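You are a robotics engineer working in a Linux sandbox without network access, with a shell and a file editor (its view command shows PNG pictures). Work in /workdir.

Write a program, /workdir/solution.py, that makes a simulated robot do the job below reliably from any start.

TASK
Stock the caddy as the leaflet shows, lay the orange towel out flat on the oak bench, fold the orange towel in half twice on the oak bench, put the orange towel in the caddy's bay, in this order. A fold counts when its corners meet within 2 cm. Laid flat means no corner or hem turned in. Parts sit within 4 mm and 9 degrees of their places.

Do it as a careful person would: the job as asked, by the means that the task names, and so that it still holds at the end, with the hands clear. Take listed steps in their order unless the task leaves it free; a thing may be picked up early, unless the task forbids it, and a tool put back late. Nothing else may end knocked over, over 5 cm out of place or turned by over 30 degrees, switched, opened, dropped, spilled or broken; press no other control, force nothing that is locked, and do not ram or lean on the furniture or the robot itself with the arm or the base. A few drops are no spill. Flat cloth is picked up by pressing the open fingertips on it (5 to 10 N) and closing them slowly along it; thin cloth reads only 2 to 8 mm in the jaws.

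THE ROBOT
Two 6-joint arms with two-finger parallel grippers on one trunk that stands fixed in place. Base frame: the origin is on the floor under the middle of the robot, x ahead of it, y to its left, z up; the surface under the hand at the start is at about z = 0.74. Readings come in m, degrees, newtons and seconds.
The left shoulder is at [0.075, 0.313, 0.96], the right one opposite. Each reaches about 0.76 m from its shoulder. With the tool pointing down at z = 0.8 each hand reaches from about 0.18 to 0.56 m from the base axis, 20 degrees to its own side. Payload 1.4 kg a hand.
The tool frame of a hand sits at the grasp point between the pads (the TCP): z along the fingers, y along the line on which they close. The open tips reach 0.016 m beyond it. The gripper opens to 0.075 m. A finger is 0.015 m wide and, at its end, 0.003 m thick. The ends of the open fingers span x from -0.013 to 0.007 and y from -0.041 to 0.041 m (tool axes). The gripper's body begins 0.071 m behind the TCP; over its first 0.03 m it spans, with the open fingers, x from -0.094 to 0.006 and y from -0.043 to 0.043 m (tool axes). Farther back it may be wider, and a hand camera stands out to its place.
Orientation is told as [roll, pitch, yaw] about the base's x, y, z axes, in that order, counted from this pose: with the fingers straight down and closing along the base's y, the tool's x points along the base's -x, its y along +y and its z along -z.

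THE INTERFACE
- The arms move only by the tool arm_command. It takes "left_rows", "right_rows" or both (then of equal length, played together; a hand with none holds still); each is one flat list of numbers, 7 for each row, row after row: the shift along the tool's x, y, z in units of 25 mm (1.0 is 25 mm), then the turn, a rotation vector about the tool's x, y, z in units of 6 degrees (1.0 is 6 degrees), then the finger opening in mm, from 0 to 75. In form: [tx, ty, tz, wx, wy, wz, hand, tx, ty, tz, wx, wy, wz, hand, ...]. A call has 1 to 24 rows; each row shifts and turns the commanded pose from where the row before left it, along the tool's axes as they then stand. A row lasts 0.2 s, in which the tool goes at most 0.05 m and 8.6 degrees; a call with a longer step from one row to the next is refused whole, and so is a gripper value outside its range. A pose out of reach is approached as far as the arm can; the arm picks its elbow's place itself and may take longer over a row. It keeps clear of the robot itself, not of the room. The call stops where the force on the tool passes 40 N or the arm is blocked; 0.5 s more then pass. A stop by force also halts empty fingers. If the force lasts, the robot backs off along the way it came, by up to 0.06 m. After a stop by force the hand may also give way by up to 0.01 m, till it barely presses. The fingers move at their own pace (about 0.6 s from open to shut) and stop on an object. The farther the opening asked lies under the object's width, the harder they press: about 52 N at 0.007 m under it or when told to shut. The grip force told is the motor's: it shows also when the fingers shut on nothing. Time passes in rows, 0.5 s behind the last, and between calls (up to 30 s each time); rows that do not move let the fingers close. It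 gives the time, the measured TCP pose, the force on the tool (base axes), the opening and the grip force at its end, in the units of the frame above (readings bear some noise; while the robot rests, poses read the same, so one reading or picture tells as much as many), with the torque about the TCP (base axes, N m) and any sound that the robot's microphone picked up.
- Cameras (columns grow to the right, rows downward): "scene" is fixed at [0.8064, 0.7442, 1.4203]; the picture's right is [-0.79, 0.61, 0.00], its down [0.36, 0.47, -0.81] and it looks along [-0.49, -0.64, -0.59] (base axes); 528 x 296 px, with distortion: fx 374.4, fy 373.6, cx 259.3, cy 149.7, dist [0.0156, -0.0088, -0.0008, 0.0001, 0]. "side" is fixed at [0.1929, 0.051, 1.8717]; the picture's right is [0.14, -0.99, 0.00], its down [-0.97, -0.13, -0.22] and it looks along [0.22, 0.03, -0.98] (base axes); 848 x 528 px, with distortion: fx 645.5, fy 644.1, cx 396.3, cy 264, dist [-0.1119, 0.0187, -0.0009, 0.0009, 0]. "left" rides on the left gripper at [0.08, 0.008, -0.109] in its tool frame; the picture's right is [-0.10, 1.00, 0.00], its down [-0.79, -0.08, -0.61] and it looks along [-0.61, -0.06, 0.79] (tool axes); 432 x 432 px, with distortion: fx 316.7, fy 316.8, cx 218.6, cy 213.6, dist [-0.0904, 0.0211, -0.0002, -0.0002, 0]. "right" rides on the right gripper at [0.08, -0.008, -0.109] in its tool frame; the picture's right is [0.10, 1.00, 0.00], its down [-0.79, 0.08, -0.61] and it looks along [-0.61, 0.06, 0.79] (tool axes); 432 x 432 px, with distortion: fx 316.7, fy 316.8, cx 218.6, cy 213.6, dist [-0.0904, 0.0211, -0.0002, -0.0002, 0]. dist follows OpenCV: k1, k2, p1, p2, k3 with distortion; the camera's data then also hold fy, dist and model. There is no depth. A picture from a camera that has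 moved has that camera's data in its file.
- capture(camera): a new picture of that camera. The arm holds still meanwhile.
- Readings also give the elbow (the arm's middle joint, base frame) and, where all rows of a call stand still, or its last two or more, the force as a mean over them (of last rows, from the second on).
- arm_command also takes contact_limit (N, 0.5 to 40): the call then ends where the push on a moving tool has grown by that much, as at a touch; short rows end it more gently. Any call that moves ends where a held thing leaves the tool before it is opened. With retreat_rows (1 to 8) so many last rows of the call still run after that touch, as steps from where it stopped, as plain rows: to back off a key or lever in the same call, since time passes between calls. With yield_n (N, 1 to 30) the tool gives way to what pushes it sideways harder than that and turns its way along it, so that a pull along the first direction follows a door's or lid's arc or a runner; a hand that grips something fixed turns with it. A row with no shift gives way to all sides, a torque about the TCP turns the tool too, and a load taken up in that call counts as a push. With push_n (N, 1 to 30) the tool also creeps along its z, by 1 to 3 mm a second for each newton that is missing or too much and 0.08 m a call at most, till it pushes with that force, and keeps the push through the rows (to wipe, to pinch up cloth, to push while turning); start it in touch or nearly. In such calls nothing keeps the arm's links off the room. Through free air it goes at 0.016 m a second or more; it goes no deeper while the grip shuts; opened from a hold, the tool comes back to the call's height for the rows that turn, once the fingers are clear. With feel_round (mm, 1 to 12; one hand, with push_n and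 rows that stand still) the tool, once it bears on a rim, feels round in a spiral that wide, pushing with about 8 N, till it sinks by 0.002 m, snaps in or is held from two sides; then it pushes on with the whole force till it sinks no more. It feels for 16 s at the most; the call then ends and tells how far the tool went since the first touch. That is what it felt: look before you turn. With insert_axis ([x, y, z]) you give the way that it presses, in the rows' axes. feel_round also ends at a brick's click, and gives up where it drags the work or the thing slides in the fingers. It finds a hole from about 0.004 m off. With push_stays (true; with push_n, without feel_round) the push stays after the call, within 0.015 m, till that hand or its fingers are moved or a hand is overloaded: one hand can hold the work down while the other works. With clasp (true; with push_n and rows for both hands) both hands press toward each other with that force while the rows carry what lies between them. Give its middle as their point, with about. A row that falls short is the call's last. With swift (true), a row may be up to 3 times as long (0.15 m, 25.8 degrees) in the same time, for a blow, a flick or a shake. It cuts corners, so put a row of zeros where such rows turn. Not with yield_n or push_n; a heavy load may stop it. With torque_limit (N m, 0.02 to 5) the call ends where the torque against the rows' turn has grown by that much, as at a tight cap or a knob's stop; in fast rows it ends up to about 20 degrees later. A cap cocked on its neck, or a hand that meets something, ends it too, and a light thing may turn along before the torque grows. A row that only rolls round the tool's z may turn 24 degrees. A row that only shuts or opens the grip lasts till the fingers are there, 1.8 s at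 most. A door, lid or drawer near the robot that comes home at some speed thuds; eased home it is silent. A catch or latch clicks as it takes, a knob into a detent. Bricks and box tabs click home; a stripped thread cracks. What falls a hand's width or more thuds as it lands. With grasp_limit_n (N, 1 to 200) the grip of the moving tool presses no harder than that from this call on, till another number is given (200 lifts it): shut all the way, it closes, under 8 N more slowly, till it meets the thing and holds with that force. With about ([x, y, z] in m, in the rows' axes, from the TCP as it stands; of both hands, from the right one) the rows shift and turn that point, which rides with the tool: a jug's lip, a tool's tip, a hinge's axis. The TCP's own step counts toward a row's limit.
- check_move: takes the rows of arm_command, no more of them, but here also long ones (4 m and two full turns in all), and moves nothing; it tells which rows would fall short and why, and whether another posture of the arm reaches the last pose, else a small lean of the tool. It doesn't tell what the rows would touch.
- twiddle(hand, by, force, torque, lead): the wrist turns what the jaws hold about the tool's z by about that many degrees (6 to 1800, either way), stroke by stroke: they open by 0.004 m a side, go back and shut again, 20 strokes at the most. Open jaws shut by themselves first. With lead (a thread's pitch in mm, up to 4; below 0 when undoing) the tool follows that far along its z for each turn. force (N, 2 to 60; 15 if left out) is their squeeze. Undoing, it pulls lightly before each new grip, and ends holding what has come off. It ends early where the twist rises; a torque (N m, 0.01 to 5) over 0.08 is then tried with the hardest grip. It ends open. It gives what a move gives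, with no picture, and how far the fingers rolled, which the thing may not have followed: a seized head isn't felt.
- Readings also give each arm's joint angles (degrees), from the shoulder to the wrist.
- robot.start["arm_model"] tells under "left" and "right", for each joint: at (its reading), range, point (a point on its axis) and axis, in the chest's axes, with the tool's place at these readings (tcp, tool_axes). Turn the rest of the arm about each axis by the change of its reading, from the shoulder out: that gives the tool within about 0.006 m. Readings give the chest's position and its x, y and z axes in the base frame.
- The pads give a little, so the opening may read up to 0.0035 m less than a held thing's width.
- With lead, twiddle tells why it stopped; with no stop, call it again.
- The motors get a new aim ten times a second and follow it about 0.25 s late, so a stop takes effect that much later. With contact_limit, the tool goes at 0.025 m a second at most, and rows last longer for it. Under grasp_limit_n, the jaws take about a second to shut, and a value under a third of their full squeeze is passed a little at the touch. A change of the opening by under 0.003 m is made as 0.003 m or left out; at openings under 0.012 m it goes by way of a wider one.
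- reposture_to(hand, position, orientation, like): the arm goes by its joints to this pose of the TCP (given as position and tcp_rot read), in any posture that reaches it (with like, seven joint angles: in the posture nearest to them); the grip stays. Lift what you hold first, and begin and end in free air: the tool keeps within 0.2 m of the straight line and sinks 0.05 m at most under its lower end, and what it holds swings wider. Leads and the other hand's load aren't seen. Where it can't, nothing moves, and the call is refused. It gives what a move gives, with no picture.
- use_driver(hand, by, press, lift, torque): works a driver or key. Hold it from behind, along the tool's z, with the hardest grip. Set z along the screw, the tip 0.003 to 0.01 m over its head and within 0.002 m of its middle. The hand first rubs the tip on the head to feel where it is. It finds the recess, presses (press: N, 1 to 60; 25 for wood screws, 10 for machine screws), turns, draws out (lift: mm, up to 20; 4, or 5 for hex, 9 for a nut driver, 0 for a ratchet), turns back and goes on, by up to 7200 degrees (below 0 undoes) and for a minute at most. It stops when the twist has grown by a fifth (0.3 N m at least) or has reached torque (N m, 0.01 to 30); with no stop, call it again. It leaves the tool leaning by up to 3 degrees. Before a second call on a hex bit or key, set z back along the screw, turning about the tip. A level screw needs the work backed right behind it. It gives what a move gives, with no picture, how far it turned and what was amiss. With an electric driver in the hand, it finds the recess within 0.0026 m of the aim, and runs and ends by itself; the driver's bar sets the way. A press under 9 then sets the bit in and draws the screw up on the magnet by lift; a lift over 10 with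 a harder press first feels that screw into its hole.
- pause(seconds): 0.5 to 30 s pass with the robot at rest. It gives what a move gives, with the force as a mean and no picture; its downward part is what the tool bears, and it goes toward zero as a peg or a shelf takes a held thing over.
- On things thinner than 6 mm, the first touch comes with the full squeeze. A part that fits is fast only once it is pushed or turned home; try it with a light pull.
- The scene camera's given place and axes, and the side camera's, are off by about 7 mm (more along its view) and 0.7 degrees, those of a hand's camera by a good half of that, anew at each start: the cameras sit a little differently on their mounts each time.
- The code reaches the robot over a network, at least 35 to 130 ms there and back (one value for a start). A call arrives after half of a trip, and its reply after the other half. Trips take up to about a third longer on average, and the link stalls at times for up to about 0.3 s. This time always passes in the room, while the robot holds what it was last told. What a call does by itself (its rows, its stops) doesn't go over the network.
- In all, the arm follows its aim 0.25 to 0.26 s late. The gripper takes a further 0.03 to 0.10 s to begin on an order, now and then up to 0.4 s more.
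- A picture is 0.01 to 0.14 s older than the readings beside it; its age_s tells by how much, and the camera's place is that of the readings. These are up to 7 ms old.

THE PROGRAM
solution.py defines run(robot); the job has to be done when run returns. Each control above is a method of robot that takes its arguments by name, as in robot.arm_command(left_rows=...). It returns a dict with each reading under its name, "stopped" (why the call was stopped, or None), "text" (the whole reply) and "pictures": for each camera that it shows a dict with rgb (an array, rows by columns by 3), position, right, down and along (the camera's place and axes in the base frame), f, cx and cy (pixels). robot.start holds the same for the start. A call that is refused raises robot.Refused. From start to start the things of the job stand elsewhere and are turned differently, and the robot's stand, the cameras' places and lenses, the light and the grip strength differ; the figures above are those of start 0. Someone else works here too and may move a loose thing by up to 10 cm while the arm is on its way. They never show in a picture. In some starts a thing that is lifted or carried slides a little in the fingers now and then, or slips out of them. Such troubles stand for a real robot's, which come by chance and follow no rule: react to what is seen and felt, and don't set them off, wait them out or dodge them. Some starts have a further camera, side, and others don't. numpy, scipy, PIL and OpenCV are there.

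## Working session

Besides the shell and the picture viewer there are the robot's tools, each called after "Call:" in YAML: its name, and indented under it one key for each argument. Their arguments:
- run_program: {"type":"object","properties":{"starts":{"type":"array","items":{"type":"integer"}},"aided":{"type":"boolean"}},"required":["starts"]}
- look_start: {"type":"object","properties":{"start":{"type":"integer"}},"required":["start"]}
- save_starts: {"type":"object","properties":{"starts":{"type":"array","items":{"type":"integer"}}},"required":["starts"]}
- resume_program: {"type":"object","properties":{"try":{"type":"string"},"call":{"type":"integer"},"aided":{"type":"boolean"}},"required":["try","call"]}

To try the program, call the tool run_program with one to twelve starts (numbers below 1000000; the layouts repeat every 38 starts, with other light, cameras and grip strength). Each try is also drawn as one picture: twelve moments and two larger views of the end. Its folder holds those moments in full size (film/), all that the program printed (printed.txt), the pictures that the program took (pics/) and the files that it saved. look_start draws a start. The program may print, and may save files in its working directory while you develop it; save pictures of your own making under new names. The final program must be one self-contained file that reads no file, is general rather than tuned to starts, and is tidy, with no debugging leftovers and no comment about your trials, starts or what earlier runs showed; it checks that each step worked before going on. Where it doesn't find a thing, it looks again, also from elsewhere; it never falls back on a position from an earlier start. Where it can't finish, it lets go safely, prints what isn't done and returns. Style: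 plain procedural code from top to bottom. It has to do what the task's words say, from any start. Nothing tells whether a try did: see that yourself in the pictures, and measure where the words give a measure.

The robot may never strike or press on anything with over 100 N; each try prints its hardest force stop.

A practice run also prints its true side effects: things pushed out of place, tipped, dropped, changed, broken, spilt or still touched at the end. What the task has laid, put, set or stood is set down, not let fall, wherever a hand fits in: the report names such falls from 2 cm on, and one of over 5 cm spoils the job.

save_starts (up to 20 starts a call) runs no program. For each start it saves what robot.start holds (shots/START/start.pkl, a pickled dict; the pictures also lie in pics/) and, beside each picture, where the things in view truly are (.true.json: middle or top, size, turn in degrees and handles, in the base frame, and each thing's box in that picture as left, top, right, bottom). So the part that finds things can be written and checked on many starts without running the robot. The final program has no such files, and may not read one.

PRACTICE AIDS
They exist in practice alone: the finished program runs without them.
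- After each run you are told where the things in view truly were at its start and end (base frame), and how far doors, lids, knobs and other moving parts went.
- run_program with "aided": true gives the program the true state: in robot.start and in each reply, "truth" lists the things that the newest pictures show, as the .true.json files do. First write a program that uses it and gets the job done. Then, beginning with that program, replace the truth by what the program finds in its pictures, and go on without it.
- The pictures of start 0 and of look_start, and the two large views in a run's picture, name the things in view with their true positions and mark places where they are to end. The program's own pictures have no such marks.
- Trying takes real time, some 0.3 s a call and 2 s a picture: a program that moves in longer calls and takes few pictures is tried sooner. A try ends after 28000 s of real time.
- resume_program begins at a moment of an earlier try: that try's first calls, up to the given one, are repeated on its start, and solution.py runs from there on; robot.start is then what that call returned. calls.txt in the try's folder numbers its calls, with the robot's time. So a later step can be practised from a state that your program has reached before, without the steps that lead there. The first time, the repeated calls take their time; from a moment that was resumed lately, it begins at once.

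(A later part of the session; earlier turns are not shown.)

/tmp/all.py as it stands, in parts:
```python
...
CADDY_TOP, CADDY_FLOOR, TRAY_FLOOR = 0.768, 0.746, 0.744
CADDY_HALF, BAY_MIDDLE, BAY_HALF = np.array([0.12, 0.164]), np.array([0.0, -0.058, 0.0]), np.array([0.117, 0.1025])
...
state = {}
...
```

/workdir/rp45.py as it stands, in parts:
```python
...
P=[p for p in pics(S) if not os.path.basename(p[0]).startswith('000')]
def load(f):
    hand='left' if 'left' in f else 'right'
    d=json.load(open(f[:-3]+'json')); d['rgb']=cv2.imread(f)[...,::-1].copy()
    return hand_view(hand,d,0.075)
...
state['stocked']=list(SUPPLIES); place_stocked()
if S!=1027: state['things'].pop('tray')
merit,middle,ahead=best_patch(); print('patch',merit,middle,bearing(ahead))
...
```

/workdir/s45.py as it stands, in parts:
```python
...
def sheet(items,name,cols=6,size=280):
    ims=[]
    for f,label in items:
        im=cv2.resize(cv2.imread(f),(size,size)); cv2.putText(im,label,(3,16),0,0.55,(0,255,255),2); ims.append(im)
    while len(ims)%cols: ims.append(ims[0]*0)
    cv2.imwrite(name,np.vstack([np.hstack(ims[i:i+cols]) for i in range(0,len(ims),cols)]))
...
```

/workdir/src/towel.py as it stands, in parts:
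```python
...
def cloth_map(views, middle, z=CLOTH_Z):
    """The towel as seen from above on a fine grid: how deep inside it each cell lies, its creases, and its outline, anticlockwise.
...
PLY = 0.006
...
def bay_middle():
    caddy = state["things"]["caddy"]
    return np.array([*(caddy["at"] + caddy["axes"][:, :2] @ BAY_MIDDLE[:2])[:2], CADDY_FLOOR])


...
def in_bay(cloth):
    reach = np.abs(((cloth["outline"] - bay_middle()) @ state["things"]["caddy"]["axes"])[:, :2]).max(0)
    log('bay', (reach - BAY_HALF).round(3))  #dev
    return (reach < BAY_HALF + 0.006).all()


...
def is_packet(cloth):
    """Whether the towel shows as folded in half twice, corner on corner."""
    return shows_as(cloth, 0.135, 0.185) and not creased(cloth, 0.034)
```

```bash
cd /workdir; python - <<'EOF'
s=open('rp45.py').read()
s=s[:s.index("if S!=1027")]+'''
V[0]=1
for i in range(1,len(P)-3):
    num=[int(os.path.basename(p[0]).split('_')[0]) for p in P[i-1:i+4]]
    if all('right' in p[0] for p in P[i-1:i+3]) and num[1]>650 and num[1]-num[0]>10 and num[3]-num[1]<8:
        views=[load(p[0]) for p in P[i:i+3]]
        c=cloth_map(views,bay_middle(),CADDY_FLOOR+2*PLY)
        if not c: continue
        print(P[i],'packet',is_packet(c),'bay',np.abs(((c["outline"]-bay_middle())@state["things"]["caddy"]["axes"])[:,:2]).max(0)-BAY_HALF,in_bay(c),'crease',[int((c['creases']&(c['depth']>d)).sum()) for d in (.02,.026,.034,.04)])
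        sheet([(p[0],'') for p in P[i:i+4]],f's45e_{S}.png',4,432)
'''
open('rp45b.py','w').write(s)
EOF
sleep 2; (timeout 120 python rp45b.py 1000 > o1000.txt 2>&1 & timeout 120 python rp45b.py 1012 > o1012.txt 2>&1; wait); cat o1000.txt o1012.txt | cut -c1-260
```

```text
True
{'leaflet': array([0.717, 0.04 , 0.74 ]), 'tray': array([0.43 , 0.383, 0.74 ]), 'towel': array([0.471, 0.149, 0.74 ]), 'caddy': array([ 0.471, -0.317,  0.768]), 'yellow': array([0.642, 0.347, 0.74 ]), 'white': array([0.45 , 0.34 , 0.744]), 'red': array([0.456,
     shape [[0.333, -0.415], [0.504, -0.386], [0.475, -0.236], [0.325, -0.254]] [[161.0, 153.0], [173.0, 151.0]] [-0.015  0.003 -0.004 -0.001] 1.022
('runs/045_start1000/pics/836_right.png', 1379.8) packet False bay [-0.02078904 -0.00828691] True crease [0, 0, 0, 0]
True
{'leaflet': array([ 0.675, -0.114,  0.74 ]), 'tray': array([0.38 , 0.292, 0.74 ]), 'towel': array([0.428, 0.096, 0.74 ]), 'caddy': array([ 0.416, -0.305,  0.768]), 'yellow': array([0.66 , 0.223, 0.74 ]), 'white': array([0.41 , 0.257, 0.744]), 'red': array([0.3
     shape [[0.355, -0.446], [0.515, -0.426], [0.486, -0.269], [0.336, -0.293]] [[162.0, 152.0], [155.0, 160.0]] [-0.004 -0.007 -0.004  0.001] 1.019
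     creases [53, 20, 2, 0, 0]
('runs/045_start1012/pics/843_right.png', 1363.3) packet True bay [-0.01536906 -0.00624006] True crease [0, 0, 0, 0]
```

View /workdir/s45e_1000.png

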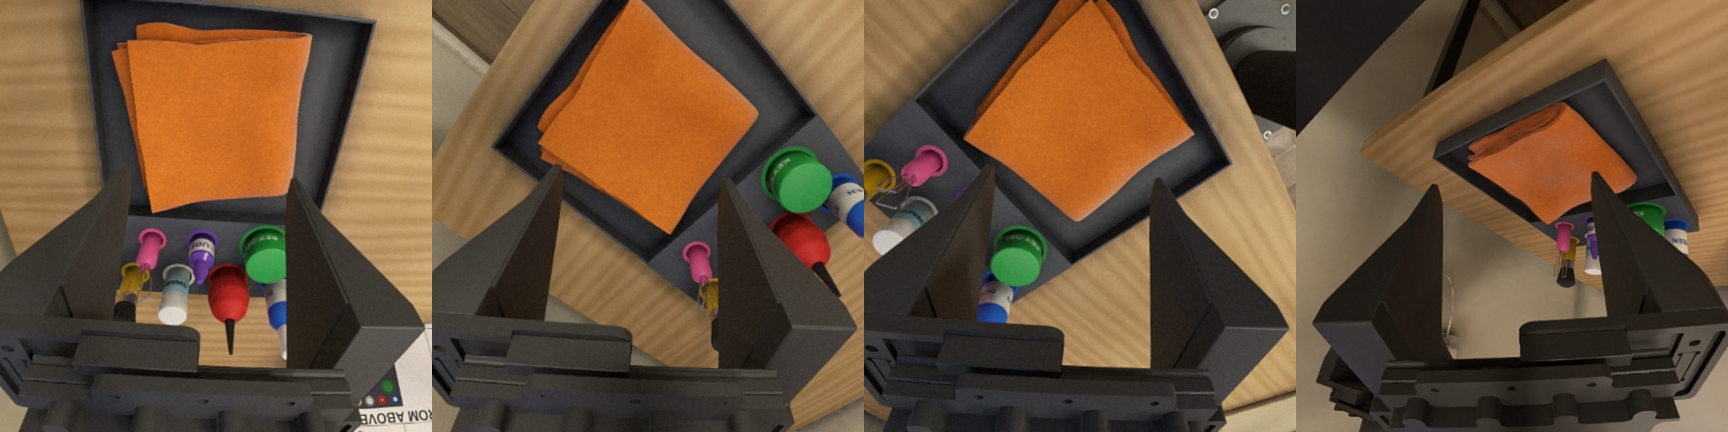

